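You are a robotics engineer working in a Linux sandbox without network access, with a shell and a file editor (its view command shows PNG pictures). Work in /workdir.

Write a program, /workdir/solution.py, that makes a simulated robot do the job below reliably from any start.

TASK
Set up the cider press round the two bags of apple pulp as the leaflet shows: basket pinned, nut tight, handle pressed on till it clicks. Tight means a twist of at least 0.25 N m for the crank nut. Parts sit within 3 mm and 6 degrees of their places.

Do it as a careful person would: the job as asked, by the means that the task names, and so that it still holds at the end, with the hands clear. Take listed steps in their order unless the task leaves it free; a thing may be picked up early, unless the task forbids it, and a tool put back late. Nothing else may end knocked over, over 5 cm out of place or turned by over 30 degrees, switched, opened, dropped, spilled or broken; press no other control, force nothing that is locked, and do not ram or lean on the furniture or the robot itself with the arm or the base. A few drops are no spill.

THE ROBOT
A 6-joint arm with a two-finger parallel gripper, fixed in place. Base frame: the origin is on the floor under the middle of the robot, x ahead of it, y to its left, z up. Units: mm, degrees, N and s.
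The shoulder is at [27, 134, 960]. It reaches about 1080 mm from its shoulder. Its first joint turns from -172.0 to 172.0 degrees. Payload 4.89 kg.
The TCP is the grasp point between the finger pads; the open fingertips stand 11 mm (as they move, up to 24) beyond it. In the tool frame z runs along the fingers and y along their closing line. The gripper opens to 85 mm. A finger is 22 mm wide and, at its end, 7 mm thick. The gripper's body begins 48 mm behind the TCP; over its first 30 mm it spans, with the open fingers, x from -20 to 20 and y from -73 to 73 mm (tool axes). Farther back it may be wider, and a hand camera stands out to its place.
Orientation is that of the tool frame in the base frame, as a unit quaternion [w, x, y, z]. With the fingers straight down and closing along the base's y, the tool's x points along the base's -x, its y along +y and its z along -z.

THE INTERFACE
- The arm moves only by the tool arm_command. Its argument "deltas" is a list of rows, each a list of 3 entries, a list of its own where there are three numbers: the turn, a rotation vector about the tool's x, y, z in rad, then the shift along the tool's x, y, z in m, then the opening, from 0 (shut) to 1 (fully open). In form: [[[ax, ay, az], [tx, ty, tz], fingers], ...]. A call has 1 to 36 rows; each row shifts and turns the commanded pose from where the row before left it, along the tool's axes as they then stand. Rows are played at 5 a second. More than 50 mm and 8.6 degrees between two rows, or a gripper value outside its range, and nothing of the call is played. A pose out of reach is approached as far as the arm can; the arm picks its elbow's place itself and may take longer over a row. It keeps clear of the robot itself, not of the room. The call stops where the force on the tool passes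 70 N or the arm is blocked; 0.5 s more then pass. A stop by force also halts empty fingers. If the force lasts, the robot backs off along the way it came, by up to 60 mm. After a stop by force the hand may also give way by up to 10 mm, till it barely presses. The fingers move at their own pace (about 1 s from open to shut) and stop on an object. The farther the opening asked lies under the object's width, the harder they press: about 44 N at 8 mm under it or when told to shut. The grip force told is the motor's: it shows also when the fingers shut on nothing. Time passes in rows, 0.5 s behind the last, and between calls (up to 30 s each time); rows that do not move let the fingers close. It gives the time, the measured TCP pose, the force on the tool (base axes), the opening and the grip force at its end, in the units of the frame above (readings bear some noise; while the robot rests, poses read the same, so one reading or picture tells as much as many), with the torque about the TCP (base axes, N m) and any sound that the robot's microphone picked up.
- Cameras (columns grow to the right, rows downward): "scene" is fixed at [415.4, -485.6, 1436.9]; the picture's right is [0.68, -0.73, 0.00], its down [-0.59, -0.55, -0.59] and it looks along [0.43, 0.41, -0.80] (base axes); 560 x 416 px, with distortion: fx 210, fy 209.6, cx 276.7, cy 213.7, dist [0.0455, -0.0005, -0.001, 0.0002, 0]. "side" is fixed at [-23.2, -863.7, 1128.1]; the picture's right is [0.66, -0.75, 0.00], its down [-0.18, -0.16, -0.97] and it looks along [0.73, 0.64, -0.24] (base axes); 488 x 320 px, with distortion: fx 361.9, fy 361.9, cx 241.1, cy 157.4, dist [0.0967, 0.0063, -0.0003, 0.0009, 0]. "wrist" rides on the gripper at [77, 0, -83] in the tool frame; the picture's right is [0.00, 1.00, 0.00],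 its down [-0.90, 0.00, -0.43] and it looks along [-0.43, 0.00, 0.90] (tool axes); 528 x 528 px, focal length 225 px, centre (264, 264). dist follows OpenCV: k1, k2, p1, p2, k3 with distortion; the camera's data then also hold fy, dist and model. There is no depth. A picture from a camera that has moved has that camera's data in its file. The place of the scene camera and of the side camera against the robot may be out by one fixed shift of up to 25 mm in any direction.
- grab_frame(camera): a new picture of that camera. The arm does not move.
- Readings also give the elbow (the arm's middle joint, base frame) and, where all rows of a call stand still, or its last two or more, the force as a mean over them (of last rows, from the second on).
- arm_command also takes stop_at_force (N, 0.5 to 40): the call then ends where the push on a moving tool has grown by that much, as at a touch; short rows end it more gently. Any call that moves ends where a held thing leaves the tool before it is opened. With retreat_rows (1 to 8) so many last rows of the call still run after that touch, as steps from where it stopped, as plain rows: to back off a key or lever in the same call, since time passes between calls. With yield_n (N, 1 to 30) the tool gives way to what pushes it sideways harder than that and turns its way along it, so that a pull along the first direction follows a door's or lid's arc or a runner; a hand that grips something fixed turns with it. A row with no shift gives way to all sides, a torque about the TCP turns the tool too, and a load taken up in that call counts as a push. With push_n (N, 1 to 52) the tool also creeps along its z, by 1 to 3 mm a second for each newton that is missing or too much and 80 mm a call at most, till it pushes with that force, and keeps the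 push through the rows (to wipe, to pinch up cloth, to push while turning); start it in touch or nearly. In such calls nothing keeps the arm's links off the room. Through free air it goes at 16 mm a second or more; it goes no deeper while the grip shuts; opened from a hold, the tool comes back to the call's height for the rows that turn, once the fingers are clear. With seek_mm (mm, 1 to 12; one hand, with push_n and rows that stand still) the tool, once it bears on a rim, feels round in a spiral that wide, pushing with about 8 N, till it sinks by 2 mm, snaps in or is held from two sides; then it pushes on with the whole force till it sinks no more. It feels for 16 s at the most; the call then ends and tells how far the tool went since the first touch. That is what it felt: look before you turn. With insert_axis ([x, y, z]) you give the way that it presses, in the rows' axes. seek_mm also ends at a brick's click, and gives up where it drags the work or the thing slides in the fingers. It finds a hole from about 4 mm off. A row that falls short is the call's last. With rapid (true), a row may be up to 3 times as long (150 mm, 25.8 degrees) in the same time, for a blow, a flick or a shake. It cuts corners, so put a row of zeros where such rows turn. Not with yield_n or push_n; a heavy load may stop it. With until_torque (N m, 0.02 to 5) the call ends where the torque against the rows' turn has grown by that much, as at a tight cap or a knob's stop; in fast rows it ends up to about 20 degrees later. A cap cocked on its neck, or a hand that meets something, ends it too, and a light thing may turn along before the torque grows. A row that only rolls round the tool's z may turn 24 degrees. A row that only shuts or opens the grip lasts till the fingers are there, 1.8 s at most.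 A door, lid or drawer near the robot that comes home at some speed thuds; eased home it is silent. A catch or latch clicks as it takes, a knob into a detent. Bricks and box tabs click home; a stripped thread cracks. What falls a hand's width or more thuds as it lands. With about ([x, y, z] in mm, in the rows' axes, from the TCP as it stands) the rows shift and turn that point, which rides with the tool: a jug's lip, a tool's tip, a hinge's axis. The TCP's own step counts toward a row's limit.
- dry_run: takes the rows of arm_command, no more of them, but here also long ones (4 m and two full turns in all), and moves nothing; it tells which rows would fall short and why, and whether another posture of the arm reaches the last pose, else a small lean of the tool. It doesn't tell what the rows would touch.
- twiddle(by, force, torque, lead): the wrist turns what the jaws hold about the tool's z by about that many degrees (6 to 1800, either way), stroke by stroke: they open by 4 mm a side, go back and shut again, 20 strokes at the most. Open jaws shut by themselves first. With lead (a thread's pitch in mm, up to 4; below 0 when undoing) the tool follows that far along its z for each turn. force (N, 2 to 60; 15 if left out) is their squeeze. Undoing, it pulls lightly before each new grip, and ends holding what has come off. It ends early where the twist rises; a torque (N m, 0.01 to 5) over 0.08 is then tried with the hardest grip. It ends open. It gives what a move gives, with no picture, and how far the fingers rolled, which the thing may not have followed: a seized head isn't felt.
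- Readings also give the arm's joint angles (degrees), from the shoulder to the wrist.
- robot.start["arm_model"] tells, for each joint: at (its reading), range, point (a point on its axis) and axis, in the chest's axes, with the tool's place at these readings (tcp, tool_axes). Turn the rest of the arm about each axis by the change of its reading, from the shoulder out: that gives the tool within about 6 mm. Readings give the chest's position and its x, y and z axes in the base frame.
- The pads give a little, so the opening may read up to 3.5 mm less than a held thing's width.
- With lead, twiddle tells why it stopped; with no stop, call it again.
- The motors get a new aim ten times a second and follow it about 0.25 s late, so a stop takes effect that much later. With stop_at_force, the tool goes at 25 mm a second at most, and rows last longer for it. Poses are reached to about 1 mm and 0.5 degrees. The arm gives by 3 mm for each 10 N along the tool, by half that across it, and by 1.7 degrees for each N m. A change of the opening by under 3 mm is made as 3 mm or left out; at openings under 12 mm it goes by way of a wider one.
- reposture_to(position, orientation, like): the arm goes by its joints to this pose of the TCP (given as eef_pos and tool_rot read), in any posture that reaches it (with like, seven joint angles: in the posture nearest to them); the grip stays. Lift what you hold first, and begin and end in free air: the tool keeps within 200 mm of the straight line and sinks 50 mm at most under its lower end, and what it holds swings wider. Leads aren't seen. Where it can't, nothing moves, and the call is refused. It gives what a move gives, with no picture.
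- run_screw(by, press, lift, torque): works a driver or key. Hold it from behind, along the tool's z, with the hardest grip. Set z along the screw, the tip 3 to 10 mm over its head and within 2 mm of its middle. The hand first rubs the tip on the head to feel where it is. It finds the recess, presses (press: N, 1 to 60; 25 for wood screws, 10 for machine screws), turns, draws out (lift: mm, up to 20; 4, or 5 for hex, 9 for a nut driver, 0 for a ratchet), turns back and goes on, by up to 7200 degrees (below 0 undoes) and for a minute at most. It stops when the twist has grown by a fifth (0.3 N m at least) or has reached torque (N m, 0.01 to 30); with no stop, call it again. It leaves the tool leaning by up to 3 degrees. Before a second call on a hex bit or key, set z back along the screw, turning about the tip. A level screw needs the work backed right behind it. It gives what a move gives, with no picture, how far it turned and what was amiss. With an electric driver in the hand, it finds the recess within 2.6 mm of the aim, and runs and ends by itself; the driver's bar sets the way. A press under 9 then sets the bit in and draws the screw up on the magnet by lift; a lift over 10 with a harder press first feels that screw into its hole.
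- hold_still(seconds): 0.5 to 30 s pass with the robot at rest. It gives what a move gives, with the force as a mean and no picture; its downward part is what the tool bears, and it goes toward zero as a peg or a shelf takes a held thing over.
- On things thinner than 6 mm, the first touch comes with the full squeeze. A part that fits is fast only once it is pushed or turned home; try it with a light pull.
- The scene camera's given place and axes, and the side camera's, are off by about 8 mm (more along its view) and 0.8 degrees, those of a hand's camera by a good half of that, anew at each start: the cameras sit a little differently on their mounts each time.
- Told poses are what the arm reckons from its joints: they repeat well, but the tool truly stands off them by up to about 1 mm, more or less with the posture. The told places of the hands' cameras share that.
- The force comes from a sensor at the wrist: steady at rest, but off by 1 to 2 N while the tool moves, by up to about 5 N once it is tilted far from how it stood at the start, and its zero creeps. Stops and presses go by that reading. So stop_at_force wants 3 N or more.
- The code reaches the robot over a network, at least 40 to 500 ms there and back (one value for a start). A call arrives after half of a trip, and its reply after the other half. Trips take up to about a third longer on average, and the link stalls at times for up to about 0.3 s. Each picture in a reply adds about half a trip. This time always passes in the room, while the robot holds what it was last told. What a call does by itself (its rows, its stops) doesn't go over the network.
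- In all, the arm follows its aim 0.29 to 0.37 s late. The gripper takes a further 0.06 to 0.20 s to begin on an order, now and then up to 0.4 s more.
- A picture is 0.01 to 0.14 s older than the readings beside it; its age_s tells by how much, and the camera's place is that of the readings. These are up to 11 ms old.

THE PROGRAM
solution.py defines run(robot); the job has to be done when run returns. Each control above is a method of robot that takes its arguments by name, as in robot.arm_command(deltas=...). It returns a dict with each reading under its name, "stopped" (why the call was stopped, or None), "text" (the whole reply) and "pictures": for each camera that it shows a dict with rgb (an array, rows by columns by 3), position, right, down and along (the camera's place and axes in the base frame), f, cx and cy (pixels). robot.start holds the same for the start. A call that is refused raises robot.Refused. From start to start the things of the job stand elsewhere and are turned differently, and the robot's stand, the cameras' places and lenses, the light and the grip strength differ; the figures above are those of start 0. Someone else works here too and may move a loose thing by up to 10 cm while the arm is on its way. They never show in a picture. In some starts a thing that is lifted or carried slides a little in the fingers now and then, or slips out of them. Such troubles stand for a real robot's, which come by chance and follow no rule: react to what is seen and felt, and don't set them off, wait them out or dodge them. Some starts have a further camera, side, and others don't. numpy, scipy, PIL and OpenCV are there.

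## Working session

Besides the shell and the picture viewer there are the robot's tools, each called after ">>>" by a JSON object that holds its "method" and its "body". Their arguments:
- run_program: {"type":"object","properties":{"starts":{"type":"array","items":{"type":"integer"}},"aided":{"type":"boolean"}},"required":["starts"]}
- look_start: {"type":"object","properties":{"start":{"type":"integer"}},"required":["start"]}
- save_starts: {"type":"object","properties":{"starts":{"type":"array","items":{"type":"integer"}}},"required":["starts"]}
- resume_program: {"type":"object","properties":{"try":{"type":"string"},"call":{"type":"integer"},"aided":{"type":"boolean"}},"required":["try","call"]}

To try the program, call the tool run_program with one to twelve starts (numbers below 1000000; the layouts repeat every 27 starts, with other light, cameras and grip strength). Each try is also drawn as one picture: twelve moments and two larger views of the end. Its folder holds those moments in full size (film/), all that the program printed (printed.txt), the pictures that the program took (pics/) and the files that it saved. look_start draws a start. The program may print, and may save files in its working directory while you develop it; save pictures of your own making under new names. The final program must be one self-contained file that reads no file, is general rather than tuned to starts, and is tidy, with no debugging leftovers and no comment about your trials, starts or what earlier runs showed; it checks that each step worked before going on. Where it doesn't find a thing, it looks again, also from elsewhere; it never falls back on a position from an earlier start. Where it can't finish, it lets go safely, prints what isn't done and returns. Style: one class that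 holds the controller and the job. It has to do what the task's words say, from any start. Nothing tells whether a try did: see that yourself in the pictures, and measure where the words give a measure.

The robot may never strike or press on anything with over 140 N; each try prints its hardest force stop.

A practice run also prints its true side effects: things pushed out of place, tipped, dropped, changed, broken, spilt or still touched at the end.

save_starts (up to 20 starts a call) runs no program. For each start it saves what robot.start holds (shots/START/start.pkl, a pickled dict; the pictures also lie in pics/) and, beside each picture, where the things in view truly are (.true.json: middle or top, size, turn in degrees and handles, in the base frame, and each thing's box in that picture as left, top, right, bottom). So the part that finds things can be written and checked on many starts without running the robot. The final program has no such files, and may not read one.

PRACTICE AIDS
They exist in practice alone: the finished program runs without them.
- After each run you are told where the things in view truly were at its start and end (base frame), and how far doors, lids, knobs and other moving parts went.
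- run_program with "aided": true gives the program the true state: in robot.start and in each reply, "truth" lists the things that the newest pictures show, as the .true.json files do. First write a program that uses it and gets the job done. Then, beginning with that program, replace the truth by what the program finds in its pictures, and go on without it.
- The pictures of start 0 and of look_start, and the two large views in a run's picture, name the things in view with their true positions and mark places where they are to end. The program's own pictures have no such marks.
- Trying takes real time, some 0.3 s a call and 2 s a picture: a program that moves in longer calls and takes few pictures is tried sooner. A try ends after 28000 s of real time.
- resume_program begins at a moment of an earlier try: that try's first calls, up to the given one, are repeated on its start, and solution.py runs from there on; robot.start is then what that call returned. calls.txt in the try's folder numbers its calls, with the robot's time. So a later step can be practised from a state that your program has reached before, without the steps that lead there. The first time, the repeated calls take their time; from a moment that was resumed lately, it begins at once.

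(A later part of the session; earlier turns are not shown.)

```bash
cd /workdir; cat src/e_reach.py; sed -n 1,200p src/f_press.py
```

```text
# ---------------------------------------------------------------- reach and room

SHOULDER = np.array([60.0, 0.0, 960.0])  # where the first two axes meet
STRETCH, ROLL = 812.0, 170.0
TIGHT, NEAR, CLEAR, WIDE = 1, 5, 8, 13  # margins round things in a height map


def wrist(position, z):
    """For a TCP position and tool direction: the wrist's centre, its middle axis, the arm plane's normal,
    and how far the two long links are stretched."""
    centre = position - 242 * z
    x, y, height = centre - SHOULDER
    first = math.atan2(y, x) - math.asin(134 / max(math.hypot(x, y), 134))
    c, s = math.cos(first), math.sin(first)
    axis = np.array([-z[2] * c, -z[2] * s, z[0] * c + z[1] * s])
    axis /= math.sqrt(axis @ axis)
    return centre, axis, np.array([-s, c, 0]), math.hypot((x - 100 * axis[0]) * c + (y - 100 * axis[1]) * s, height - 100 * axis[2])


def roll_of(tool):
    axis = wrist(tool[:3, 3], tool[:3, 2])[1]
    return math.degrees(math.atan2(axis @ tool[:3, 1], -axis @ tool[:3, 0]))


def strain(tool):
    """What a pose costs in lean and in nearness to the arm's limits; infinite where it can't be had."""
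    if tool[2, 2] > -0.4:
        return np.inf
    stretch, roll = wrist(tool[:3, 3], tool[:3, 2])[3], abs(roll_of(tool))
    if not 200 < stretch < STRETCH or roll > ROLL:
        return np.inf
    return 3 * (1 + tool[2, 2]) + (max(0, stretch - 770) / 35) ** 2 + (roll / 250) ** 2 + max(0, roll - 155) / 10


def stance(tool):
    """A pose as bearing, radius, height, outward and sideways tilt, and the last joint's angle."""
    x, y, _ = tool[:3, 3] - SHOULDER
    bearing = heading((x, y))
    return np.r_[bearing, math.hypot(x, y), tool[2, 3], (turn("z", -bearing) @ tool)[:2, 2], roll_of(tool)]


def posture(bearing, radius, height, out, side, roll):
    swing = turn("z", bearing)
    position = apply(swing, (radius, 0, height)) + SHOULDER * (1, 1, 0)
    z = apply(swing, (out, side, -math.sqrt(1 - out * out - side * side)))
    x = -wrist(position, z)[1]
    return frame(np.array([x, np.cross(z, x), z]).T, position) @ turn("z", roll)


def within_reach(way):
    """A stance, drawn in toward the robot till the arm reaches it."""
    way = np.array(way, float)
    while way[1] > 300 and wrist(*posture(*way)[:3, [3, 2]].T)[3] > STRETCH - 2:
        way[1] -= 3
    return way


@lru_cache(None)
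def hand_points(opening):
    """Surface points of the fingers, as far out as they come when they shut, and of the housing."""
    pads = [box(-11, 11, s * opening / 2, s * (opening / 2 + 7), fingertip(opening) - 38, fingertip(max(0, opening - 12)) - 0.3)
            for s in (-1, 1)]
    return np.vstack([skin(pads, 2.2), skin(finger_solids(opening)[2:], 6)]), skin(housing_solids(), 9)


BALL = unit([(math.cos(a), math.sin(a), z) for a in np.arange(10) * np.pi / 5 for z in (0, -0.8)] + [(0, 0, -1)])


def arm_points(tool):
    """Points on the underside of the wrist and of the forearm's outer part."""
    centre, axis, normal, _ = wrist(tool[:3, 3], tool[:3, 2])
    fore = centre - 100 * axis - 127 * normal
    corners = np.array([centre + 80 * tool[:3, 2], centre, centre - 100 * axis, fore, fore + 0.4 * (SHOULDER - fore)])
    along = np.linspace(0, 4, 25)
    middles = np.array([np.interp(along, range(5), c) for c in corners.T]).T
    return (middles[:, None] + 52 * BALL).reshape(-1, 3)


def height_map(scene, table, fence=np.array([[0, 0, -1.0]])):
    """The things' tops on a 1 mm grid, widened by each of the margins, and the lines that bound the known ground."""
    points = np.vstack([apply(pose, shape.fine) for shape, pose in scene])
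    corner = points[:, :2].min(0) - 20
    cells = np.round(points[:, :2] - corner).astype(int)
    top, levels = np.full(cells.max(0) + 20, table, np.float32), {}
    np.maximum.at(top, tuple(cells.T), points[:, 2].astype(np.float32))
    for margin in range(1, WIDE + 1):
        top = cv2.dilate(top, cv2.getStructuringElement(cv2.MORPH_CROSS if margin % 2 else cv2.MORPH_RECT, (3, 3)))
        if margin in (TIGHT, NEAR, CLEAR, WIDE):
            levels[margin] = top
    return SimpleNamespace(corner=corner - 0.5, levels=levels, last=np.array(top.shape) - 1, fence=fence, efforts={})


def intrusion(heights, margin, points):
    """How far the points would have to rise to be above everything."""
    i, j = np.clip((points[:, :2] - heights.corner).astype(int), 0, heights.last).T
    return float(np.max(heights.levels[margin][i, j] - points[:, 2]))


def headroom(tool, opening, heights, load=None):
    """How far the tool has to rise for the hand, its load (points in the tool's frame) and the arm to travel freely."""
    points = np.vstack(hand_points(round(opening)) + (() if load is None else (load,)))
    return 14 + max(intrusion(heights, CLEAR, apply(tool, points)), intrusion(heights, WIDE, arm_points(tool)) - 8)


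def effort(tool, opening, heights, load=None):
    """What it costs to bring the hand straight down to a pose; infinite if it would touch something."""
    key = (opening, *np.round(tool[:3, 1:] * (30, 30, 2)).ravel())
    if key not in heights.efforts:
        heights.efforts[key] = strain(tool)
        if np.isfinite(heights.efforts[key]):
            heights.efforts[key] += crowding(tool, opening, heights)
        if np.isfinite(heights.efforts[key]):
            heights.efforts[key] += 0.3 * strain(raised(tool, max(20, headroom(tool, opening, heights, load))))
    return heights.efforts[key]


def crowding(tool, opening, heights):
    fingers, housing = (apply(tool, points) for points in hand_points(round(opening)))
    if intrusion(heights, TIGHT, fingers) > -0.3 or intrusion(heights, NEAR, housing) > -4:
        return np.inf
    links = arm_points(tool)
    arm, astray = intrusion(heights, WIDE, links), np.max(links[:150, :2] @ heights.fence[:, :2].T + heights.fence[:, 2])
    if arm > -3:
        return np.inf
    return (0.7 * (intrusion(heights, NEAR, fingers) > 0) + 0.3 * (intrusion(heights, WIDE, fingers) > 0)
            + 0.7 * (intrusion(heights, WIDE, housing) > -10) + 0.7 * (arm > -20) + max(0, astray - 100) / 60)


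def route(start, goal, opening, heights, load):
    """Poses from start to goal round the robot's axis, lifted over what is in the way. A load is kept low."""
    a, b = stance(start), stance(goal)
    span = np.abs(b - a) / (500 / max(a[1], b[1]), 10, np.inf, 0.035, 0.035, 4)
    way = np.linspace(a, b, int(span.max()) + 2)
    need = np.full(len(way), max(a[2], b[2]) if load is None else min(a[2], b[2]))
    for _ in range(3):
        need = np.maximum(need, [w[2] + headroom(posture(*w), opening, heights, load) for w in way])
        wide = maximum_filter1d(need, 5)
        way[:, 2] = np.minimum(np.maximum.accumulate(wide), np.maximum.accumulate(wide[::-1])[::-1])
        drawn = np.array([within_reach(w) for w in way])
        if np.array_equal(drawn, way):
            break
        way = drawn
    dense = [start]
    for pose in [posture(*w) for w in way] + [goal]:
        rise = pose[2, 3] - dense[-1][2, 3]
        corner = raised(dense[-1], rise) if rise > 0 else raised(pose, -rise)
        if abs(rise) > 8 and np.isfinite(strain(corner)):
            dense += between(dense[-1], corner, 8, 3.5)
        dense += between(dense[-1], pose, 8, 3.5)
    poses = [start]
    for pose, beyond in zip(dense[1:], dense[2:]):
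        if distance(poses[-1], beyond) > (40 if load is None else 28) or angle_between(poses[-1], beyond) > 8:
            poses.append(pose)
    return poses[1:] + [goal]


def grasps(kind, pose, table, makeshift=False):
    """The ways to take a thing that lies so: the tool's pose in its frame, width, opening and cost."""
    own, found = height_map([(kind.shape, pose)], table), []
    for at, across, width, depth, cost in kind.grips[0] + (kind.grips[1] if makeshift else []):
        at, across = apply(pose, at), pose[:3, :3] @ across
        depth, slope = min(depth, at[2] - table - 1.4), abs(across[2])
        if slope > (0.7 if makeshift else 0.12) or depth < 1:
            continue
        down = unit(across * across[2] - (0, 0, 1))
        for y, lean in product((across, -across), range(-60, 61, 5)):
            tool = frame(np.array([np.cross(y, down), y, down]).T) @ turn("y", -lean)
            tool[:3, 3] = at - tool[:3, :3] @ pad_contact(lean, depth, width)
            for spare, extra in ((14, 0), (8, 0.5)) if slope < 0.3 else ((24, 0), (16, 0.5)):
                opening = min(85, width + spare)
                fingers, housing = (apply(tool, points) for points in hand_points(round(opening)))
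                if intrusion(own, TIGHT, fingers) < -0.3 and intrusion(own, NEAR, housing) < -4:
                    found.append(SimpleNamespace(tool=inv(pose) @ tool, width=width, opening=opening, cost=cost + extra + 3 * slope))
    return found


def pad_contact(lean, depth, width):
    """The middle of the level line across a leaning pad that lies so far above its lowest corner."""
    s, c = abs(math.sin(math.radians(lean))), math.cos(math.radians(lean))
    back, aside = (0, 11 - depth / s) if depth < 22 * s else ((depth - 22 * s) / c, -11)
    return np.array([math.copysign((11 + aside) / 2, lean), 0, fingertip(width) - (depth / c + back) / 2])


# ---------------------------------------------------------------- the controller and the job

SPINS = [turn("z", a) for a in range(0, 360, 15)]
FRONT = turn("z", 180)
STOPOVER = 2.5  # what it costs to put a part down on the way and take it anew


def make_goal(place, landings, mouth=0, early=4, base=None, kind=None, label=None):
    """Where to put a thing: a place (in its base's frame, if it has one), the poses about it in which the
    thing may be let go, with their costs, the height at which it begins to fit closely, and how early it
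    may come to rest. The leaflet's steps also name a kind of part, and hold the thing once it is there."""
    return SimpleNamespace(place=place, landings=landings, mouth=mouth, early=early, base=base, kind=kind, label=label, thing=None)


def landings(offsets=((0, 0, 0),), spins=SPINS[:1], tilts=(0,)):
    ways = [(np.linalg.norm(offset) / 8 + tilt / 5, shift(*offset) @ turn("x", tilt) @ spin)
            for offset, tilt, spin in product(offsets, tilts, spins)]
    return sorted(ways, key=lambda way: way[0])


DROPPED_IN = landings([(0, 0, z) for z in (3, 6, 9, 12)], SPINS)


def leaflet_steps():
    def step(kind, label, x, z, spin, ways, mouth, early=2.5):
        return make_goal(shift(x, 0, z) @ spin, ways, mouth, early, None, kind, label)

    back, exact, any_turn = np.eye(4), landings(), landings(spins=SPINS)
    bag = landings([(0, y, 0) for y in (0, 3, 6, 9, 12)], tilts=(0, 5, 10))
    pin_height = PAN_FLOOR + EYE_TOP - PIN_SHAFT
    return [
        step("grid", "drain grid", 0, PAN_FLOOR, back, any_turn + DROPPED_IN, SPINDLE_TOP - PAN_FLOOR),
        step("bag", "back bag", 0, GRID_TOP, back, bag, 14),
        step("bag", "front bag", 0, GRID_TOP, FRONT, bag, 14),
        step("black half", "black basket half", 0, PAN_FLOOR, back, exact, 10),
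        step("red half", "red basket half", 0, PAN_FLOOR, FRONT, exact, 10),
        step("pin", "left pin", -EYE_X, pin_height, back, DROPPED_IN, PIN_SHAFT),
        step("pin", "right pin", EYE_X, pin_height, back, DROPPED_IN, PIN_SHAFT),
        step("board", "back board", 0, BAG_TOP, back, exact, 10),
        step("board", "front board", 0, BAG_TOP, FRONT, exact, 10),
        step("block", "left block", -BLOCK_X, BOARD_TOP, back, landings(spins=SPINS[::12]), 3, 4),
        step("block", "right block", BLOCK_X, BOARD_TOP, back, landings(spins=SPINS[::12]), 3, 4),
        step("plate", "thrust plate", 0, BLOCK_TOP, back, any_turn, SPINDLE_TOP - BLOCK_TOP),
        step("nut", "crank nut", 0, SPINDLE_TOP - 3, back, any_turn, 3, 4),
        step("handle", "crank handle", PEG_X, ARM_TOP, back, any_turn, PEG_TOP - ARM_TOP, 6)]


class CiderPress:
    """Drives the arm, keeps track of the things on the table, and works through the leaflet."""

    class Unfinished(Exception):
        """A step can't be done."""

    class Slipped(Exception):
        """The held thing has left the fingers."""

    def __init__(self, robot):
        self.robot, self.kit, self.steps = robot, make_kit(), leaflet_steps()
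        self.read(robot.start)
        self.aim, self.jaws, self.clicks = self.tool, 85.0, 0
        self.mount, self.table, self.middle = np.eye(4), None, None
        self.area, self.background = np.zeros((0, 1, 2)), None
        self.things, self.pan, self.held, self.maps = [], None, None, {}

    # ------------------------------------------------------------ moving

    def read(self, reply):
        w, x, y, z = reply["tool_rot"]
        self.reply, self.tool = reply, frame(Rotation.from_quat([x, y, z, w]).as_matrix(), reply["eef_pos"])

    def play(self, poses, **options):
        """Runs through the poses; tells whether the arm got to the last without a stop."""
        for first in range(0, len(poses), 36):
            rows = []
            for pose in poses[first:first + 36]:
                step, self.aim = inv(self.aim) @ pose, pose
                rows.append([Rotation.from_matrix(step[:3, :3]).as_rotvec().tolist(), (step[:3, 3] / 1000).tolist(), self.jaws / 85])
            self.read(self.robot.arm_command(deltas=rows, **options))
            self.clicks += any(sound in str(self.reply.get("heard")) for sound in ("snap", "click"))
            if self.reply["stopped"]:
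                self.aim = self.tool
            if self.held is not None and self.reply["opening"] < self.held.width - 3.5:
                raise self.Slipped
            if self.reply["stopped"]:
                return False
        return True

    def set_jaws(self, opening):
        self.jaws = float(np.clip(opening, 0, 85))
        self.play([self.aim])

    def glide(self, goal, step=20):
        """A straight move through free air, corrected once if it ends off its goal."""
        return self.play(between(self.aim, goal, step) + [goal]) and self.settle()

    def settle(self):
        goal = self.aim
        if distance(self.tool, goal) < 1.6 and angle_between(self.tool, goal) < 1:
            return True
        self.aim = self.tool
        return self.play(between(self.aim, goal, 10) + [goal])

    def trim(self, goal):
        """Works off what the arm stands sideways of a goal."""
        for _ in range(2):
            error = goal[:2, 3] - self.tool[:2, 3]
            if 0.7 < np.linalg.norm(error) < 3:
                self.play([shift(*error, 0.4) @ self.aim] * 2)

    def feel(self, goal, force, slow=6):
        """A straight move that ends at a touch and creeps over its last mm; tells whether nothing was touched."""
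        poses = between(self.aim, goal, 1.2, 1)
        fast = max(0, len(poses) - round(slow / 1.2))
        return self.play(poses[:fast][::-4][::-1] + poses[fast:], stop_at_force=force)

    def travel(self, goal):
        """Goes to the goal over whatever stands between; after a stop, once more from higher up."""
        for _ in range(2):
            if self.play(route(self.aim, goal, self.jaws, self.heights(self.held), self.load()) + [goal]) and self.settle():
                return
            NOTE("TRAVEL STOPPED")
            self.glide(self.above(self.aim, 80))
        raise self.Unfinished("the arm's way is blocked")

    def above(self, tool, least):
        """The pose over the tool's from which it can travel."""
        rise = max(least, headroom(tool, self.jaws, self.heights(self.held), self.load()))
        return posture(*within_reach(stance(raised(tool, rise))))

    # ------------------------------------------------------------ what is where

    def scene(self, *without):
        return [(t.kind.shape, t.pose) for t in self.things if t.pose is not None and all(t is not w for w in without)]

    def heights(self, without=None):
        scene = self.scene(without)
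        key = b"".join(pose.tobytes() for _, pose in scene)
        if key not in self.maps:
            self.maps = dict(list(self.maps.items())[-1:])
            ground = np.vstack([apply(pose, shape.vertices)[:, :2] for shape, pose in scene] + [self.area[:, 0], [(0, 400), (0, -400)]])
            self.maps[key] = height_map(scene, self.table, ConvexHull(ground).equations)
        return self.maps[key]

    def load(self):
        return None if self.held is None else apply(self.held.in_hand, self.held.kind.shape.coarse)

    def add(self, name, pose=None):
        self.things.append(SimpleNamespace(kind=self.kit[name], pose=pose, step=None, misses=[]))
        return self.things[-1]

    def lies_flat(self, thing):
        return gap(thing.kind.shape, thing.pose, resting(thing.kind, thing.pose, self.table)) < 3

    def from_spindle(self, thing):
        return np.linalg.norm(apply(thing.pose, thing.kind.shape.middle)[:2] - self.pan.pose[:2, 3])

    # ------------------------------------------------------------ looking

    def look(self):
        pic = make_picture(self.robot.grab_frame(camera="wrist")["pictures"]["wrist"], self.reply["opening"], self.mount)
        self.tool = pic.told @ inv(CAMERA)
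        if self.held is not None:
            self.held.pose = self.tool @ self.held.in_hand
        return pic

    def view(self, bearing, radius, height, yaw=0, lean=0):
        """Takes a picture from high over the table."""
        tool = shift(*SHOULDER[:2], height) @ turn("z", bearing) @ shift(radius, 0, 0) @ pointing(yaw, lean)
        goal = posture(*within_reach(stance(tool)))
        heights = self.heights(self.held) if self.things else height_map([(self.kit["pin"].shape, np.eye(4))], 0)
        self.play(route(self.aim, goal, self.jaws, heights, self.load()) + [goal])
        return self.look()

    def circle(self, point, away):
        """Takes pictures of a point from several sides."""
        pics, side = [], 1 if roll_of(self.aim) > 0 else -1
        for yaw, lean in ((-110, -5), (-55, 20), (0, -15), (55, 20), (110, -5)):
            tool = pointing(heading(point - SHOULDER) + side * yaw, lean)
            tool[:3, 3] = point - apply(tool @ CAMERA, (0, away / 12, away))
            goal = self.above(tool, 0)
            if distance(goal, tool) < away / 2 and np.isfinite(strain(goal)):
                self.travel(goal)
                pics.append(self.look())
        return pics

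    def find_pan(self):
        """Looks round for the pan; its size in the picture tells the table's height."""
        kind, best = self.kit["pan"], (0, None)
        bearing, _, height = stance(self.tool)[:3]
        side = 1 if bearing > 0 else -1
        for bearing in side * np.array([40, 0, -40, -80, 80, 20, -20]):
            pic = self.view(bearing, 600, max(height, 1130))
            paint(pic, 0, on_plane(pic, pic.centre, 0))
            for level in range(560, 940, 25):
                best = max([best] + suspects(pic, kind.shape, kind.rests, level, [], 2), key=lambda guess: guess[0])
            if best[0] > 1.2:
                break
        if best[0] < 0.9:
```

```bash
cd /workdir; sed -n 200,400p src/f_press.py; cat dev/wrap.py dev/m_job.py
```

```text
        if best[0] < 0.9:
            raise self.Unfinished("the press pan isn't to be seen")
        self.pan, self.table, self.middle = self.add("pan", best[1]), best[1][2, 3], best[1][:3, 3]

    def recalibrate(self, pics, reaches):
        parts = [t for t in self.things if t.pose is not None and t.kind.name != "leaflet"]
        self.mount, rise = calibrate(pics, parts, self.mount, reaches)
        self.table += rise

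    def survey(self):
        """Finds the pan, the leaflet and every part, and calibrates the camera on them."""
        self.find_pan()
        bearing, radius = stance(frame(pointing(0)[:3, :3], self.pan.pose[:3, 3]))[:2]
        side = 1 if stance(self.tool)[0] > bearing else -1
        near, far, height = max(420, radius - 230), radius + 20, self.table + 340
        ring = [(40, near, 0, 0), (14, near, 0, 0), (-14, near, 0, 0), (-40, near, 0, 0), (-42, far, 0, 0), (-21, far, 40, 0),
                (-8, radius - 110, 10, 28), (8, radius - 110, -10, 28), (21, far, -40, 0), (42, far, 0, 0)]
        pics = [self.view(bearing + side * swing, reach, height, side * yaw, lean) for swing, reach, yaw, lean in ring]
        self.recalibrate(pics, (16, 16, 16, 12, 12, 12, 8, 8, 8, 6, 6, 6, 4, 4, 3))
        self.refit_pan(pics, [self.pan.pose @ spin for spin in SPINS])
        self.recalibrate(pics, (6, 4, 4, 3))
        points = landmarks(pics[3:])
        count, pose = leaflet_pose(points[np.linalg.norm(points - self.pan.pose[:3, 3], axis=1) < 600], self.table)
        if count > 30:
            self.add("leaflet", pose)
        for name, kind in list(self.kit.items())[2:]:
            for _ in range(kind.count):
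                self.add(name)
        self.search(pics, ("red half", "black half", "grid", "bag", "board", "plate", "nut"))
        self.recalibrate(pics, (6, 6, 4, 4, 3, 3))
        self.search(pics, self.kit)
        pics += self.circle(apply(self.pan.pose, (0, 0, 50)), 240)
        self.search(pics, self.kit)
        self.recalibrate(pics, (4, 4, 3, 3, 2, 2))
        self.background = learn_palettes(pics, self.scene())
        outline = np.vstack([apply(pose, shape.vertices)[:, :2] for shape, pose in self.scene()])
        self.area = cv2.convexHull(outline.astype(np.float32))
        missing = [t for t in self.things if t.pose is None and t.kind.name != "stand"]
        if missing:
            self.relocate(missing)

    def lost(self, name):
        return [t for t in self.things if t.kind.name == name and t.pose is None]

    def search(self, pics, names):
        """Looks in the pictures for lost things of these kinds that lie flat on the table."""
        for pic in pics:
            paint(pic, self.table, self.middle)
        for name in filter(self.lost, names):
            kind, scene, count = self.kit[name], self.scene(), len(self.lost(name))
            guesses = [g for pic in pics for g in suspects(pic, kind.shape, kind.rests, self.table, scene, count + 3)]
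            self.identify(pics, kind, guesses, 4 * count + 5, ON_TABLE)

    def search_anyhow(self, pics, kind):
        """Looks in the pictures for a lost thing that may lie any way up, also on the press."""
        low, high = self.area.min((0, 1)) - 80, self.area.max((0, 1)) + 80
        cell = np.clip(kind.shape.radius / 4, 6, 10)
        region = np.mgrid[low[0]:high[0]:cell, low[1]:high[1]:cell, self.table + 5:self.table + 210:cell].reshape(3, -1).T
        region = region[(region[:, 2] < self.table + 90) | (np.linalg.norm(region[:, :2] - self.pan.pose[:2, 3], axis=1) < 150)]
        support = colour_support(pics, kind.shape, self.scene(), self.background, self.table)
        self.identify(pics, kind, hunt(support, kind.shape, region), 16, ANYHOW)

    def identify(self, pics, kind, guesses, most, stiffness):
        """Fits the best of the guesses, and gives the poses that hold up to the lost things of their kind."""
        tried, found, scene, shape = [], [], self.scene(), kind.shape
        for score, guess in sorted(guesses, key=lambda g: -g[0]):
            guess = guess if shape.round else righted(kind, guess)
            within = np.linalg.norm(guess[:2, 3] - SHOULDER[:2]) < 1150
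            if within and len(tried) < most and all(gap(shape, guess, other) > 5 for other in tried):
                tried.append(guess)
                pose, quality, count = fit(pics, shape, guess, stiffness, scene, (8, 6, 6, 4, 3, 3))
                quality *= min(1, count / (0.2 * len(shape.points)))
                painted = paint_match(pics, shape, pose, scene)
                NOTE("cand", kind.name, "%.2f" % score, apply(pose, shape.middle).round(), pose[2, :3].round(2), "q %.2f p %.2f" % (quality, painted)) if quality > 0.36 and stiffness is ANYHOW else 0
                x, y, z = apply(inv(self.pan.pose) @ pose, shape.vertices).T
                if quality > 0.42 and painted > 0.35 and np.all(z > np.where(np.hypot(x, y) < 60, PAN_FLOOR, 0) - 4):
                    found.append((quality * (1 + painted), pose))
        for merit, pose in sorted(found, key=lambda f: -f[0]):
            if self.lost(kind.name) and not overlaps(shape, pose, self.scene()):
                self.lost(kind.name)[0].merit = merit
                self.lost(kind.name)[0].pose = righted(kind, fit(pics, shape, pose, ANYHOW, scene)[0]) if stiffness is ANYHOW else pose

    # ------------------------------------------------------------ planning

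    def place_of(self, goal):
        """Where a goal is now, in the base frame."""
        if goal.kind is None:
            return goal.place if goal.base is None else goal.base.pose @ goal.place
        if goal.kind == "handle":
            return self.steps[-2].thing.pose @ goal.place
        halves = [step.thing for step in self.steps[3:5] if step.thing is not None]
        if goal.kind == "pin" and halves:
            eyes = [apply(inv(self.pan.pose) @ half.pose, [(x, 0, 0) for x in (-EYE_X, EYE_X)]) for half in halves]
            eye = np.mean([pair[np.argmax(pair[:, 0] * goal.place[0, 3])] for pair in eyes], 0)
            return self.pan.pose @ shift(*eye[:2], goal.place[2, 3])
        return self.pan.pose @ goal.place

    def best_landing(self, thing, in_hand, width, goal):
        """The cost and the landing that suit the arm best when the thing is held so."""
        heights, load, best = self.heights(thing), apply(in_hand, thing.kind.shape.coarse), (np.inf, None)
        place, back = self.place_of(goal), inv(in_hand)
        for cost, landing in goal.landings:
            if cost < best[0]:
                tool = place @ landing @ back
                if goal.kind == "nut":
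                    cost += np.inf if tool[2, 2] > -0.998 or width < NUT_HUB else abs(roll_of(tool) + 140) / 200
                cost += effort(tool, max(14, width + 6), heights, load)
                if cost < best[0]:
                    best = (cost, landing)
        return best

    def best_grasp(self, thing, options, goal, limit=np.inf):
        """The cost and the cheapest of the grasps that take the thing to the goal."""
        heights, best = self.heights(thing), (limit, None)
        for cost, grasp in sorted(((g.cost + strain(thing.pose @ g.tool), g) for g in options), key=lambda option: option[0]):
            if cost >= best[0]:
                break
            cost = grasp.cost + effort(thing.pose @ grasp.tool, grasp.opening, heights)
            if cost < best[0]:
                cost += self.best_landing(thing, inv(grasp.tool), grasp.width, goal)[0]
                if cost < best[0]:
                    best = (cost, grasp)
        return best

    def free_spots(self, thing):
        """Roomy spots on the table, handy for the arm, best first."""
        heights, radius = self.heights(thing), thing.kind.shape.radius
        room = cv2.distanceTransform((heights.levels[TIGHT] < self.table + 1).astype(np.uint8), cv2.DIST_L2, 5)
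        spots = []
        for i, j in product(*[range(0, n, 12) for n in room.shape]):
            spot = heights.corner + (i, j)
            if room[i, j] > radius + 10 and cv2.pointPolygonTest(self.area, tuple(spot), True) > radius + 12:
                reach, carry = np.linalg.norm(spot - SHOULDER[:2]), np.linalg.norm(spot - thing.pose[:2, 3])
                spots.append((abs(reach - 620) / 100 + carry / 400 - min(room[i, j] - radius, 80) / 30, spot))
        chosen = []
        for _, spot in sorted(spots, key=lambda s: s[0]):
            if len(chosen) < 10 and all(np.linalg.norm(spot - other) > 60 for other in chosen):
                chosen.append(spot)
        return [shift(*spot, self.table) for spot in chosen]

    def table_stops(self, thing):
        """Goals that lay the thing flat on the table."""
        rests = thing.kind.rests[::2]
        ways = landings(spins=SPINS if len(rests) == 1 else SPINS[:1])
        return [make_goal(spot @ rest, ways) for spot in self.free_spots(thing) for rest in rests]

    def stand_stops(self, thing):
        """Goals that set a pin upright in a pin stand."""
        stands = [t for t in self.things if t.kind.name == "stand" and t.pose is not None and distance(t.pose, thing.pose) > 15]
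        return [make_goal(shift(0, 0, STAND_TOP - PIN_SHAFT), DROPPED_IN, PIN_SHAFT, 2.5, stand)
                for stand in stands if thing.kind.name == "pin"]

    def tipping_stops(self, thing):
        """Goals that stand the thing on the table as nearly upright as can be, to fall flat when let go."""
        tilts = product((20, 40, 60, 90, 135, 180), (1, -1), "xy")
        ways = [(tilt / 6, spin @ lying(thing.kind.shape, turn(axis, sign * tilt))) for tilt, sign, axis in tilts for spin in SPINS[::2]]
        return [make_goal(spot, ways, early=12, label="tipped") for spot in self.free_spots(thing)[:3]]

    def plan(self, thing, step):
        """(cost, grasp, goal): a grasp that brings the thing to the step's place, or to a stopover from where
        another grasp can. With no step, any place on the table will do."""
        best, heights = (np.inf, None, None), self.heights(thing)
        for makeshift in (False, True):
            options = [g for g in grasps(thing.kind, thing.pose, self.table, makeshift)
                       if np.isfinite(effort(thing.pose @ g.tool, g.opening, heights))]
            for grasp, miss in product(options, thing.misses):
                grasp.cost += distance(grasp.tool, miss) < 8 and angle_between(grasp.tool, miss) < 18
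            if step is not None:
                best = (*self.best_grasp(thing, options, step), step)
            for stops_for in (self.table_stops, self.stand_stops) if step is not None else (self.table_stops,):
                if options and best[0] > STOPOVER + 1:
                    best = self.best_stopover(thing, options, stops_for(thing), step, best)
            if best[1] is not None:
                return best
        if options and not self.lies_flat(thing):
            best = self.best_stopover(thing, options, self.tipping_stops(thing), None, best)
        return best

    def best_stopover(self, thing, options, stops, step, best):
        """Improves on a plan by way of one of the stops, in all of which the thing lies alike."""
        heights, second = self.heights(thing), []
        for grasp in grasps(thing.kind, self.place_of(stops[0]), self.table) if stops and step is not None else ():
            grasp.cost += self.best_landing(thing, inv(grasp.tool), grasp.width, step)[0]
            if STOPOVER + grasp.cost < best[0]:
                second.append(grasp)
        for stop in stops:
            onward = (g.cost + effort(self.place_of(stop) @ g.tool, g.opening, heights) for g in second)
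            onward = STOPOVER + min(onward, default=0 if step is None else np.inf)
            if onward < best[0]:
                cost, grasp = self.best_grasp(thing, options, stop, best[0] - onward - 0.1)
                if grasp is not None:
                    best = (cost + onward, grasp, stop)
        return best


import pickle, time, traceback, sys
np.set_printoptions(precision=1, suppress=True, linewidth=170)
class Recorder:
    def __init__(s, robot):
        s.r, s.start, s.Refused, s.log, s.truth, s.out = robot, robot.start, robot.Refused, [('start', {}, robot.start)], None, open('log.txt', 'w')
        s.t = 0
    def __getattr__(s, name):
        def call(**k):
            o = getattr(s.r, name)(**k)
            s.log.append((name, k, o))
            if o.get('truth') is not None: s.truth = o['truth']
            if 'time' in o: s.t = o['time']
            if name != 'grab_frame':
                opt = {a: b for a, b in k.items() if a != 'deltas'}
                s.note('   ', name[:3], len(k.get('deltas', [])), opt or '', *o.get('eef_pos'), 'F', *o.get('contact_force'), 'T', o.get('wrist_torque')[2], 'o', o.get('opening'), o.get('finger_force'), 'q7', o['joint angles'][-1] if 'joint angles' in o else '', (o.get('stopped') or '')[11:45], *[l for l in o.get('text', '').split('chest axes')[-1].split('\n')[1:] if not l.startswith('stopped in')])
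            else: s.note('    pic', sum(n == 'grab_frame' for n, _, _ in s.log) - 1)
            return o
        return call
    def note(s, *a):
        print('%3d %5.1f' % (len(s.log) - 1, s.t), *a, file=s.out, flush=True)
class Traced(CiderPress):
    shots = []
    def look(self):
        pic = super().look()
        self.shots.append(dict(call=len(self.robot.log) - 1, mount=self.mount, table=self.table, opening=self.reply['opening'], things=None))
        if len(self.shots) > 1: self.shots[-2]['things'] = self.state()
        return pic
    drop_in, dice = None, None
    def take(self, thing, grasp):
        self.drop_in = None
        ok = super().take(thing, grasp)
        self.dice = self.dice or np.random.default_rng(int(self.robot.start['pictures']['wrist']['rgb'].sum()))
        if ok and self.dice.random() < DROPS: self.drop_in = int(self.dice.integers(6, 45))
        return ok
    def screw(self, nut):
        self.drop_in = None
        return super().screw(nut)
    def play(self, poses, **k):
        if self.shots and self.shots[-1]['things'] is None: self.shots[-1]['after'] = self.shots[-1].get('after') or self.state()
        if self.held is not None and self.drop_in is not None:
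            if len(poses) > self.drop_in:
                n, self.drop_in, jaws = self.drop_in, None, self.jaws
                if n and not super().play(poses[:n], **k): return False
                NOTE('INJECTED DROP')
                self.set_jaws(self.held.width + 10); self.play([self.aim] * 2); self.set_jaws(jaws)
                return super().play(poses[n:], **k)
            self.drop_in -= len(poses)
        return super().play(poses, **k)
    snaps = []
    KEEP = ('mount', 'table', 'middle', 'area', 'aim', 'jaws', 'clicks')
    def advance(self, step):
        NOTE('snap', len(self.snaps))
        self.snaps.append(pickle.dumps(dict(call=len(self.robot.log) - 1, things=[{a: (b.name if a == 'kind' else b and [s is b for s in self.steps].index(True) if a == 'step' else b) for a, b in vars(t).items()} for t in self.things],
            **{a: getattr(self, a) for a in self.KEEP})))
        return super().advance(step)
    def palettes(self):
        return dict(background=self.background, **{n: k.shape.palette for n, k in self.kit.items()})
    def survey(self):
        if not RESUME:
            super().survey(); self.first = self.state()
            print('table %.1f' % self.table, [t.kind.name for t in self.things if t.pose is None])
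            return
        import base64, zlib
        snap, pal = pickle.loads(zlib.decompress(base64.b64decode(RESUME)))
        self.restore(pickle.loads(snap), pal)
    def restore(self, d, pal):
        for a in self.KEEP: setattr(self, a, d[a])
        for x in d['things']:
            t = self.add(x['kind']); vars(t).update({a: b for a, b in x.items() if a not in ('kind', 'step')})
            if x['step'] is not None: t.step = self.steps[x['step']]; t.step.thing = t
        self.pan, self.background = self.things[0], pal['background']
        for n, k in self.kit.items(): k.shape.palette = pal[n]
    def state(self):
        return [(t.kind.name, None if t.pose is None else t.pose.copy()) for t in self.things]
def NOTE(*a): REC.note(*a)
def run(robot):
    global REC
    REC = Recorder(robot); c = Traced(REC); t0 = time.time()
    try: main(c)
    except Exception: traceback.print_exc(file=sys.stdout)
    pickle.dump(dict(log=REC.log, shots=c.shots, things=c.state(), mount=c.mount, table=c.table, area=c.area, snaps=c.snaps, palettes=c.palettes(), survey=getattr(c, "first", None)), open('rec.pkl', 'wb'))
    print('real %.0f cpu %.0f calls %d pics %d' % (time.time() - t0, time.process_time(), len(REC.log), len(c.shots)))
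def main(c):
    c.run()
```

```bash
cd /workdir; sed -n 1,270p src/g_handle.py
```

```text
    # ------------------------------------------------------------ keeping track

    def unseat(self, thing):
        if thing.step is not None:
            thing.step.thing = thing.step = None

    def relocate(self, lost):
        """Looks for things that aren't where they were: first round their last place, then all over."""
        NOTE("relocate", [t.kind.name for t in lost])
        point = np.r_[(self.middle if lost[0].pose is None else lost[0].pose[:3, 3])[:2], self.table + 60]
        for thing in lost:
            self.unseat(thing)
            thing.pose = None
        self.jaws = 85.0
        for tries, pics in enumerate(self.search_views(point)):
            self.search(pics, self.kit)
            for thing in lost:
                if thing.pose is None and thing.kind.shape.palette is not None and tries and len(pics) > 1:
                    self.search_anyhow(pics, thing.kind)
            if not any(self.lost(thing.kind.name) for thing in lost):
                NOTE("found", [(tries, apply(inv(self.pan.pose) @ t.pose, t.kind.shape.middle), t.pose[2, :3].round(2)) for t in lost])
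                return
        NOTE("not found")

    def search_views(self, point):
        """Sets of pictures, each taken when the one before hasn't helped."""
        bearing, radius = stance(frame(pointing(0)[:3, :3], point))[:2]
        yield [self.view(bearing + swing, max(380, radius - back), self.table + 290) for swing, back in ((-7, 90), (7, 20))]
        yield self.circle(point, 360)
        yield self.circle(apply(self.pan.pose, (0, 0, 100)), 300)
        bearing = heading(self.middle - SHOULDER)
        for side in (1, -1):
            yield [self.view(bearing + side * swing, reach, self.table + 340, 0, lean)
                   for swing, reach, lean in ((0, 520, 0), (20, 520, 0), (42, 520, 0), (42, 760, 0), (24, 760, 10), (6, 760, 10))]

    def confirm(self, thing, pic):
        """Checks in a picture that the thing and its loose neighbours lie where they were; finds them again if not."""
        paint(pic, self.table, self.middle)
        lost = []
        for other in [thing] + [t for t in self.things[1:] if t is not thing and t.pose is not None and t.step is None]:
            if other.kind.name != "leaflet" and distance(other.pose, thing.pose) < 250:
                shape, scene = other.kind.shape, self.scene(other)
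                pose, quality, count = fit([pic], shape, other.pose, ON_TABLE, scene, (5, 4, 3, 3))
                merit = quality * paint_match([pic], shape, pose, scene)
                NOTE("confirm", other.kind.name, "%.2f %.2f" % (quality, merit), count, "%.1f" % gap(shape, pose, other.pose))
                if other is thing and merit > 0.2 and quality > 0.33 and gap(shape, pose, thing.pose) < 5:
                    thing.pose = pose
                elif other is thing or (count > 0.15 * len(shape.points) and merit < 0.12):
                    lost.append(other)
        if lost:
            self.relocate(lost)
        return not lost

    def regard(self, pic):
        """Finds how the held thing sits in the fingers; tells whether it has slid."""
        thing, axes = self.held, self.tool[:3, :3]
        shape, scene, before = thing.kind.shape, self.scene(thing), self.tool @ thing.gripped
        firm, loose = freedom((1, 0.4, 1), (0.7, 1, 0.7), axes), freedom((2, 0.5, 2), (1.5, 4, 1.5), axes)
        pads = self.tool @ shift(0, 0, fingertip(thing.width) - 6)
        pose, quality, _, slid = refit([pic], shape, before, firm, loose, scene)
        if quality < 0.75 * thing.quality:
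            ways = product((0, 4, 9), (0, -8, 8, -18, 18), (0, -4, 4) if shape.radius > 55 else (0,))
            guesses = [raised(pads @ turn("y", swing) @ turn("z", spin) @ inv(pads) @ before, -sink) for sink, swing, spin in ways]
            pose, quality, _, slid = refit([pic], shape, before, firm, loose, scene, guesses)
        change = inv(pads) @ pose @ inv(before) @ pads
        NOTE("in hand %.2f (%.2f; %d)" % (quality, thing.quality, slid), _, change[:3, 3], np.degrees(Rotation.from_matrix(change[:3, :3]).as_rotvec()))
        if quality < 0.3:
            return False
        thing.pose, thing.in_hand, thing.quality = pose, inv(self.tool) @ pose, quality
        slid = distance(change, np.eye(4)) > 2.2 or angle_between(change, np.eye(4)) > 4
        if slid:
            thing.gripped = thing.in_hand
        return slid

    def follow(self, base, pics):
        """Refits the pan or a stand; tells whether it may still be there."""
        shape = base.kind.shape
        pose, quality, count = fit(pics, shape, base.pose, freedom((1, 1, 0.1), (0.05, 0.05, 1)), self.scene(base), (4, 3, 2, 2))
        NOTE(base.kind.name, "%.2f" % quality, count, (inv(base.pose) @ pose)[:3, 3], "%.2f" % heading((inv(base.pose) @ pose)[:, 0]))
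        if quality > 0.3 and count > 0.1 * len(shape.points):
            self.carry_along(base, pose)
        return quality > 0.2 or count < 40

    def refit_pan(self, pics, guesses):
        shape = self.pan.kind.shape
        for pic in pics:
            paint(pic, self.table, self.middle)
        fits = [fit(pics, shape, guess, ON_TABLE, (), (10, 7, 5, 3)) for guess in guesses]
        NOTE("turned", np.array([100 * t[1] * (1 + paint_match(pics, shape, t[0], ())) for t in fits[:24]]).round())
        self.carry_along(self.pan, max(fits, key=lambda f: f[1] * (1 + paint_match(pics, shape, f[0], ())))[0])

    def carry_along(self, base, pose):
        """Notes a new pose of the pan or a stand; the parts on the pan go with it."""
        before, base.pose = base.pose, shift(*pose[:2, 3], self.table) @ turn("z", heading(pose[:, 0]))
        for thing in self.things:
            if base is self.pan and thing.step is not None and thing is not self.held:
                thing.pose = base.pose @ inv(before) @ thing.pose

    def misfit(self, step):
        """A step's part's offset from its place, and the angle by which it is turned or tilted."""
        off, shape = inv(self.place_of(step)) @ step.thing.pose, step.thing.kind.shape
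        spin = 0 if shape.round or step.kind == "nut" else wrapped(heading(off[:, 0]), 180 if step.kind == "block" else 360)
        return apply(off, shape.middle) - shape.middle, max(abs(spin), np.degrees(np.arccos(min(1, off[2, 2]))))

    def inspect(self, step):
        """Refits a part that has been let go at its place; gives the fit's merit."""
        thing, pic = step.thing, self.look()
        self.follow(self.pan, [pic])
        paint(pic, self.table, self.middle)
        shape, scene = thing.kind.shape, self.scene(thing)
        guess = shift(*thing.pose[:2, 3], self.place_of(step)[2, 3]) @ turn("z", heading(thing.pose[:, 0]))
        stiffness = freedom((0.7, 0.7, 4) if step.kind in ("pin", "handle") else (2, 2, 0.5), (1, 1, 3))
        thing.pose, quality, count, _ = refit([pic], shape, guess, stiffness, stiffness, scene)
        merit = quality * paint_match([pic], shape, thing.pose, scene)
        NOTE("misfit", step.label, "%.2f %.2f" % (quality, merit), count, *self.misfit(step))
        return merit if count > 20 else 0.2

    def audit(self):
        """Looks at the press from several sides. A part that has left its place is loose again."""
        NOTE("audit")
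        self.jaws = 85.0
        pics = self.circle(apply(self.pan.pose, (0, 0, 90)), 280)
        if not self.follow(self.pan, pics):
            self.refit_pan(pics[:2], [shift(x, y, 0) @ self.pan.pose for x, y in product(range(-108, 109, 18), repeat=2)])
            self.refit_pan(pics, [self.pan.pose @ spin for spin in SPINS[:3] + SPINS[-2:]])
        firm, loose, lost = freedom((1, 1, 0.3), (0.3, 0.3, 1)), freedom((4, 4, 2), (3, 3, 8)), []
        for step in [s for s in self.steps[:-2] if s.thing is not None]:
            thing = step.thing
            pose, quality, count, _ = refit(pics, thing.kind.shape, thing.pose, firm, loose, self.scene(thing))
            if count > 0.3 * len(thing.kind.shape.points):
                thing.pose = pose if quality > 0.35 else thing.pose
                offset, angle = self.misfit(step)
                NOTE("audited", step.label, "%.2f %.2f" % (quality, count / len(thing.kind.shape.points)), offset, "%.1f" % angle)
                if quality < 0.22:
                    lost.append(thing)
                elif np.linalg.norm(offset) > 2.8 or angle > 5.5:
                    NOTE("AMISS", step.label)
                    self.unseat(thing)
        if lost:
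            self.relocate(lost)

    # ------------------------------------------------------------ handling

    def take(self, thing, grasp):
        """Shuts the fingers on a thing; tells whether they hold it."""
        self.jaws = 85.0
        self.travel(self.above(thing.pose @ grasp.tool, 55))
        if not self.confirm(thing, self.look()):
            return False
        tool, shape = thing.pose @ grasp.tool, thing.kind.shape
        self.set_jaws(grasp.opening)
        self.glide(raised(tool, min(30, self.aim[2, 3] - tool[2, 3])))
        if self.feel(tool, 6, 2.4) or self.tool[2, 3] < tool[2, 3] + 2:
            pose, quality, count = fit([self.look()], shape, thing.pose, freedom((1, 1, 0.1), (0.05, 0.05, 2)), self.scene(thing), (5, 4, 3, 3))
            NOTE("at grasp %.2f" % quality, count, pose[:3, 3] - thing.pose[:3, 3], "%.1f" % angle_between(pose, thing.pose), "tool off", (inv(tool) @ self.tool)[:3, 3])
            if quality > 0.2 and gap(shape, pose, thing.pose) < 4:
                self.set_jaws(grasp.width - (4 if thing.kind.name == "bag" else 9))
                NOTE("width", grasp.width, self.reply["opening"])
                if abs(self.reply["opening"] - grasp.width) < 3:
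                    self.unseat(thing)
                    centring = shift(0, -(inv(self.tool) @ pose @ grasp.tool)[1, 3], 0)
                    thing.in_hand = thing.gripped = centring @ inv(self.tool) @ pose
                    self.held, thing.pose, thing.planned, thing.width, thing.quality = thing, pose, inv(grasp.tool), grasp.width, quality
                    return True
                self.set_jaws(grasp.opening)
        NOTE("MISSED")
        thing.misses.append(grasp.tool)
        self.glide(self.above(tool, 55))
        return False

    def lift(self):
        """Lifts the held thing clear; tells whether it is still held well enough to be carried."""
        thing = self.held
        pads, before = shift(0, 0, fingertip(thing.width) - 6), thing.in_hand
        self.glide(self.above(self.aim, 15), 8)
        self.regard(self.look())
        slid = inv(pads) @ thing.in_hand @ inv(before) @ pads
        return distance(slid, np.eye(4)) < (2.2 if thing.kind.name == "pin" else 3.5) and angle_between(slid, np.eye(4)) < 9

    def approach(self, goal):
        """Carries the held thing over its goal; gives the landing chosen, or None if there is none."""
        thing = self.held
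        landing = self.best_landing(thing, thing.in_hand, thing.width, goal)[1]
        if landing is None and gap(thing.kind.shape, thing.in_hand, thing.planned) < 3:
            landing = self.best_landing(thing, thing.planned, thing.width, goal)[1]
        NOTE("no landing") if landing is None else NOTE("landing", landing[:3, 3], "%.0f" % np.degrees(np.arccos(min(1, landing[2, 2]))))
        if landing is not None:
            self.travel(self.above(self.place_of(goal) @ landing @ inv(thing.in_hand), max(3, goal.mouth + 5 - landing[2, 3])))
        return landing

    def bring(self, goal):
        """Carries the held thing to its goal and lowers it in; tells whether it got down."""
        thing, base, landing = self.held, self.pan if goal.kind else goal.base, self.approach(goal)
        offsets = [(0, 0)] * 2 + [r * towards(a + 45 * k)[:2] for k, r in enumerate((1.3, 2.4)) for a in (0, 180, 90, 270)]
        for _ in range(16):
            if landing is None or not offsets:
                break
            pic = self.look()
            slid = self.regard(pic)
            if base is not None and not self.follow(base, [pic]):
                NOTE("BASE GONE")
                base.pose = base.pose if base is self.pan else None
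                break
            if slid and goal.mouth == PIN_SHAFT:
                break
            if slid:
                landing = self.approach(goal)
                continue
            tool = shift(*offsets[0], 0) @ self.place_of(goal) @ landing @ inv(thing.in_hand)
            height, low = self.aim[2, 3] - tool[2, 3], max(3, goal.mouth + 5 - landing[2, 3])
            self.glide(raised(tool, height))
            if height > low + 12 and self.feel(raised(tool, low), 6, 0):
                continue
            if height <= low + 12:
                self.feel(raised(tool, -0.7), 5, 4)
            NOTE("lowered", np.array(offsets[0]), self.tool[:3, 3] - tool[:3, 3])
            if self.tool[2, 3] < tool[2, 3] + goal.early:
                if goal.kind in ("board", "block"):
                    self.trim(tool)
                return True
            self.play(between(self.aim, raised(self.aim, 4), 2))
            offsets.pop(0)
        self.glide(self.above(self.aim, 5), 8)
        return False

    def let_go(self):
        """Opens the fingers a little and lifts the hand away."""
        thing, self.held = self.held, None
        thing.pose = self.tool @ thing.in_hand
        self.set_jaws(max(14, thing.width + 6))
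        self.glide(raised(self.aim, 20), 5)
        self.glide(self.above(self.aim, 25))
        self.set_jaws(85)

    def leave_at(self, stop):
        """Lets go of the held thing at a stopover, and notes how it then lies."""
        thing = self.held
        self.let_go()
        if stop.base is not None:
            thing.pose = shift(*stop.base.pose[:2, 3], self.place_of(stop)[2, 3]) @ turn("z", heading(thing.pose[:, 0]))
        elif stop.label == "tipped":
            self.relocate([thing])
        else:
            thing.pose = resting(thing.kind, thing.pose, self.table)

    def set_aside(self, *stops):
        """Puts the held thing on the table: at one of these stops if it can, else on a free spot."""
        thing = self.held
        for stops_for in (lambda _: stops, self.table_stops, self.tipping_stops):
            costed = [(self.best_landing(thing, thing.in_hand, thing.width, stop)[0], stop) for stop in stops_for(thing)]
            for cost, stop in sorted(costed, key=lambda c: c[0])[:2]:
                if np.isfinite(cost) and self.bring(stop):
                    self.leave_at(stop)
                    return
        raise self.Unfinished(f"there is no place to put the {thing.kind.name} down")

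    def draw_in(self, thing):
        """Hooks both fingertips behind a thing that lies too far out to be taken, and draws it nearer.
        Tells whether there is a way to."""
        opening, shape = 30, thing.kind.shape
        own, others, points = height_map([(shape, thing.pose)], self.table), self.heights(thing), apply(thing.pose, shape.coarse)
        middle, fingers, best = apply(thing.pose, shape.middle), hand_points(opening)[0], (np.inf, None, None)
        bearing, radius = stance(frame(pointing(0)[:3, :3], middle))[:2]
        for yaw, lean in product(bearing + np.arange(-40, 41, 8), (15, 25, 35, 45, 55) if radius > 850 else ()):
            out, tool = towards(yaw), shift(*middle) @ pointing(yaw, lean)
            tool = raised(tool, self.table + 4 - apply(tool, fingers)[:, 2].min())
            while intrusion(own, NEAR, apply(tool, fingers)) > -0.3:
                tool = shift(*2 * out) @ tool
            length, wanted = 0, max(50, radius - 860)
```

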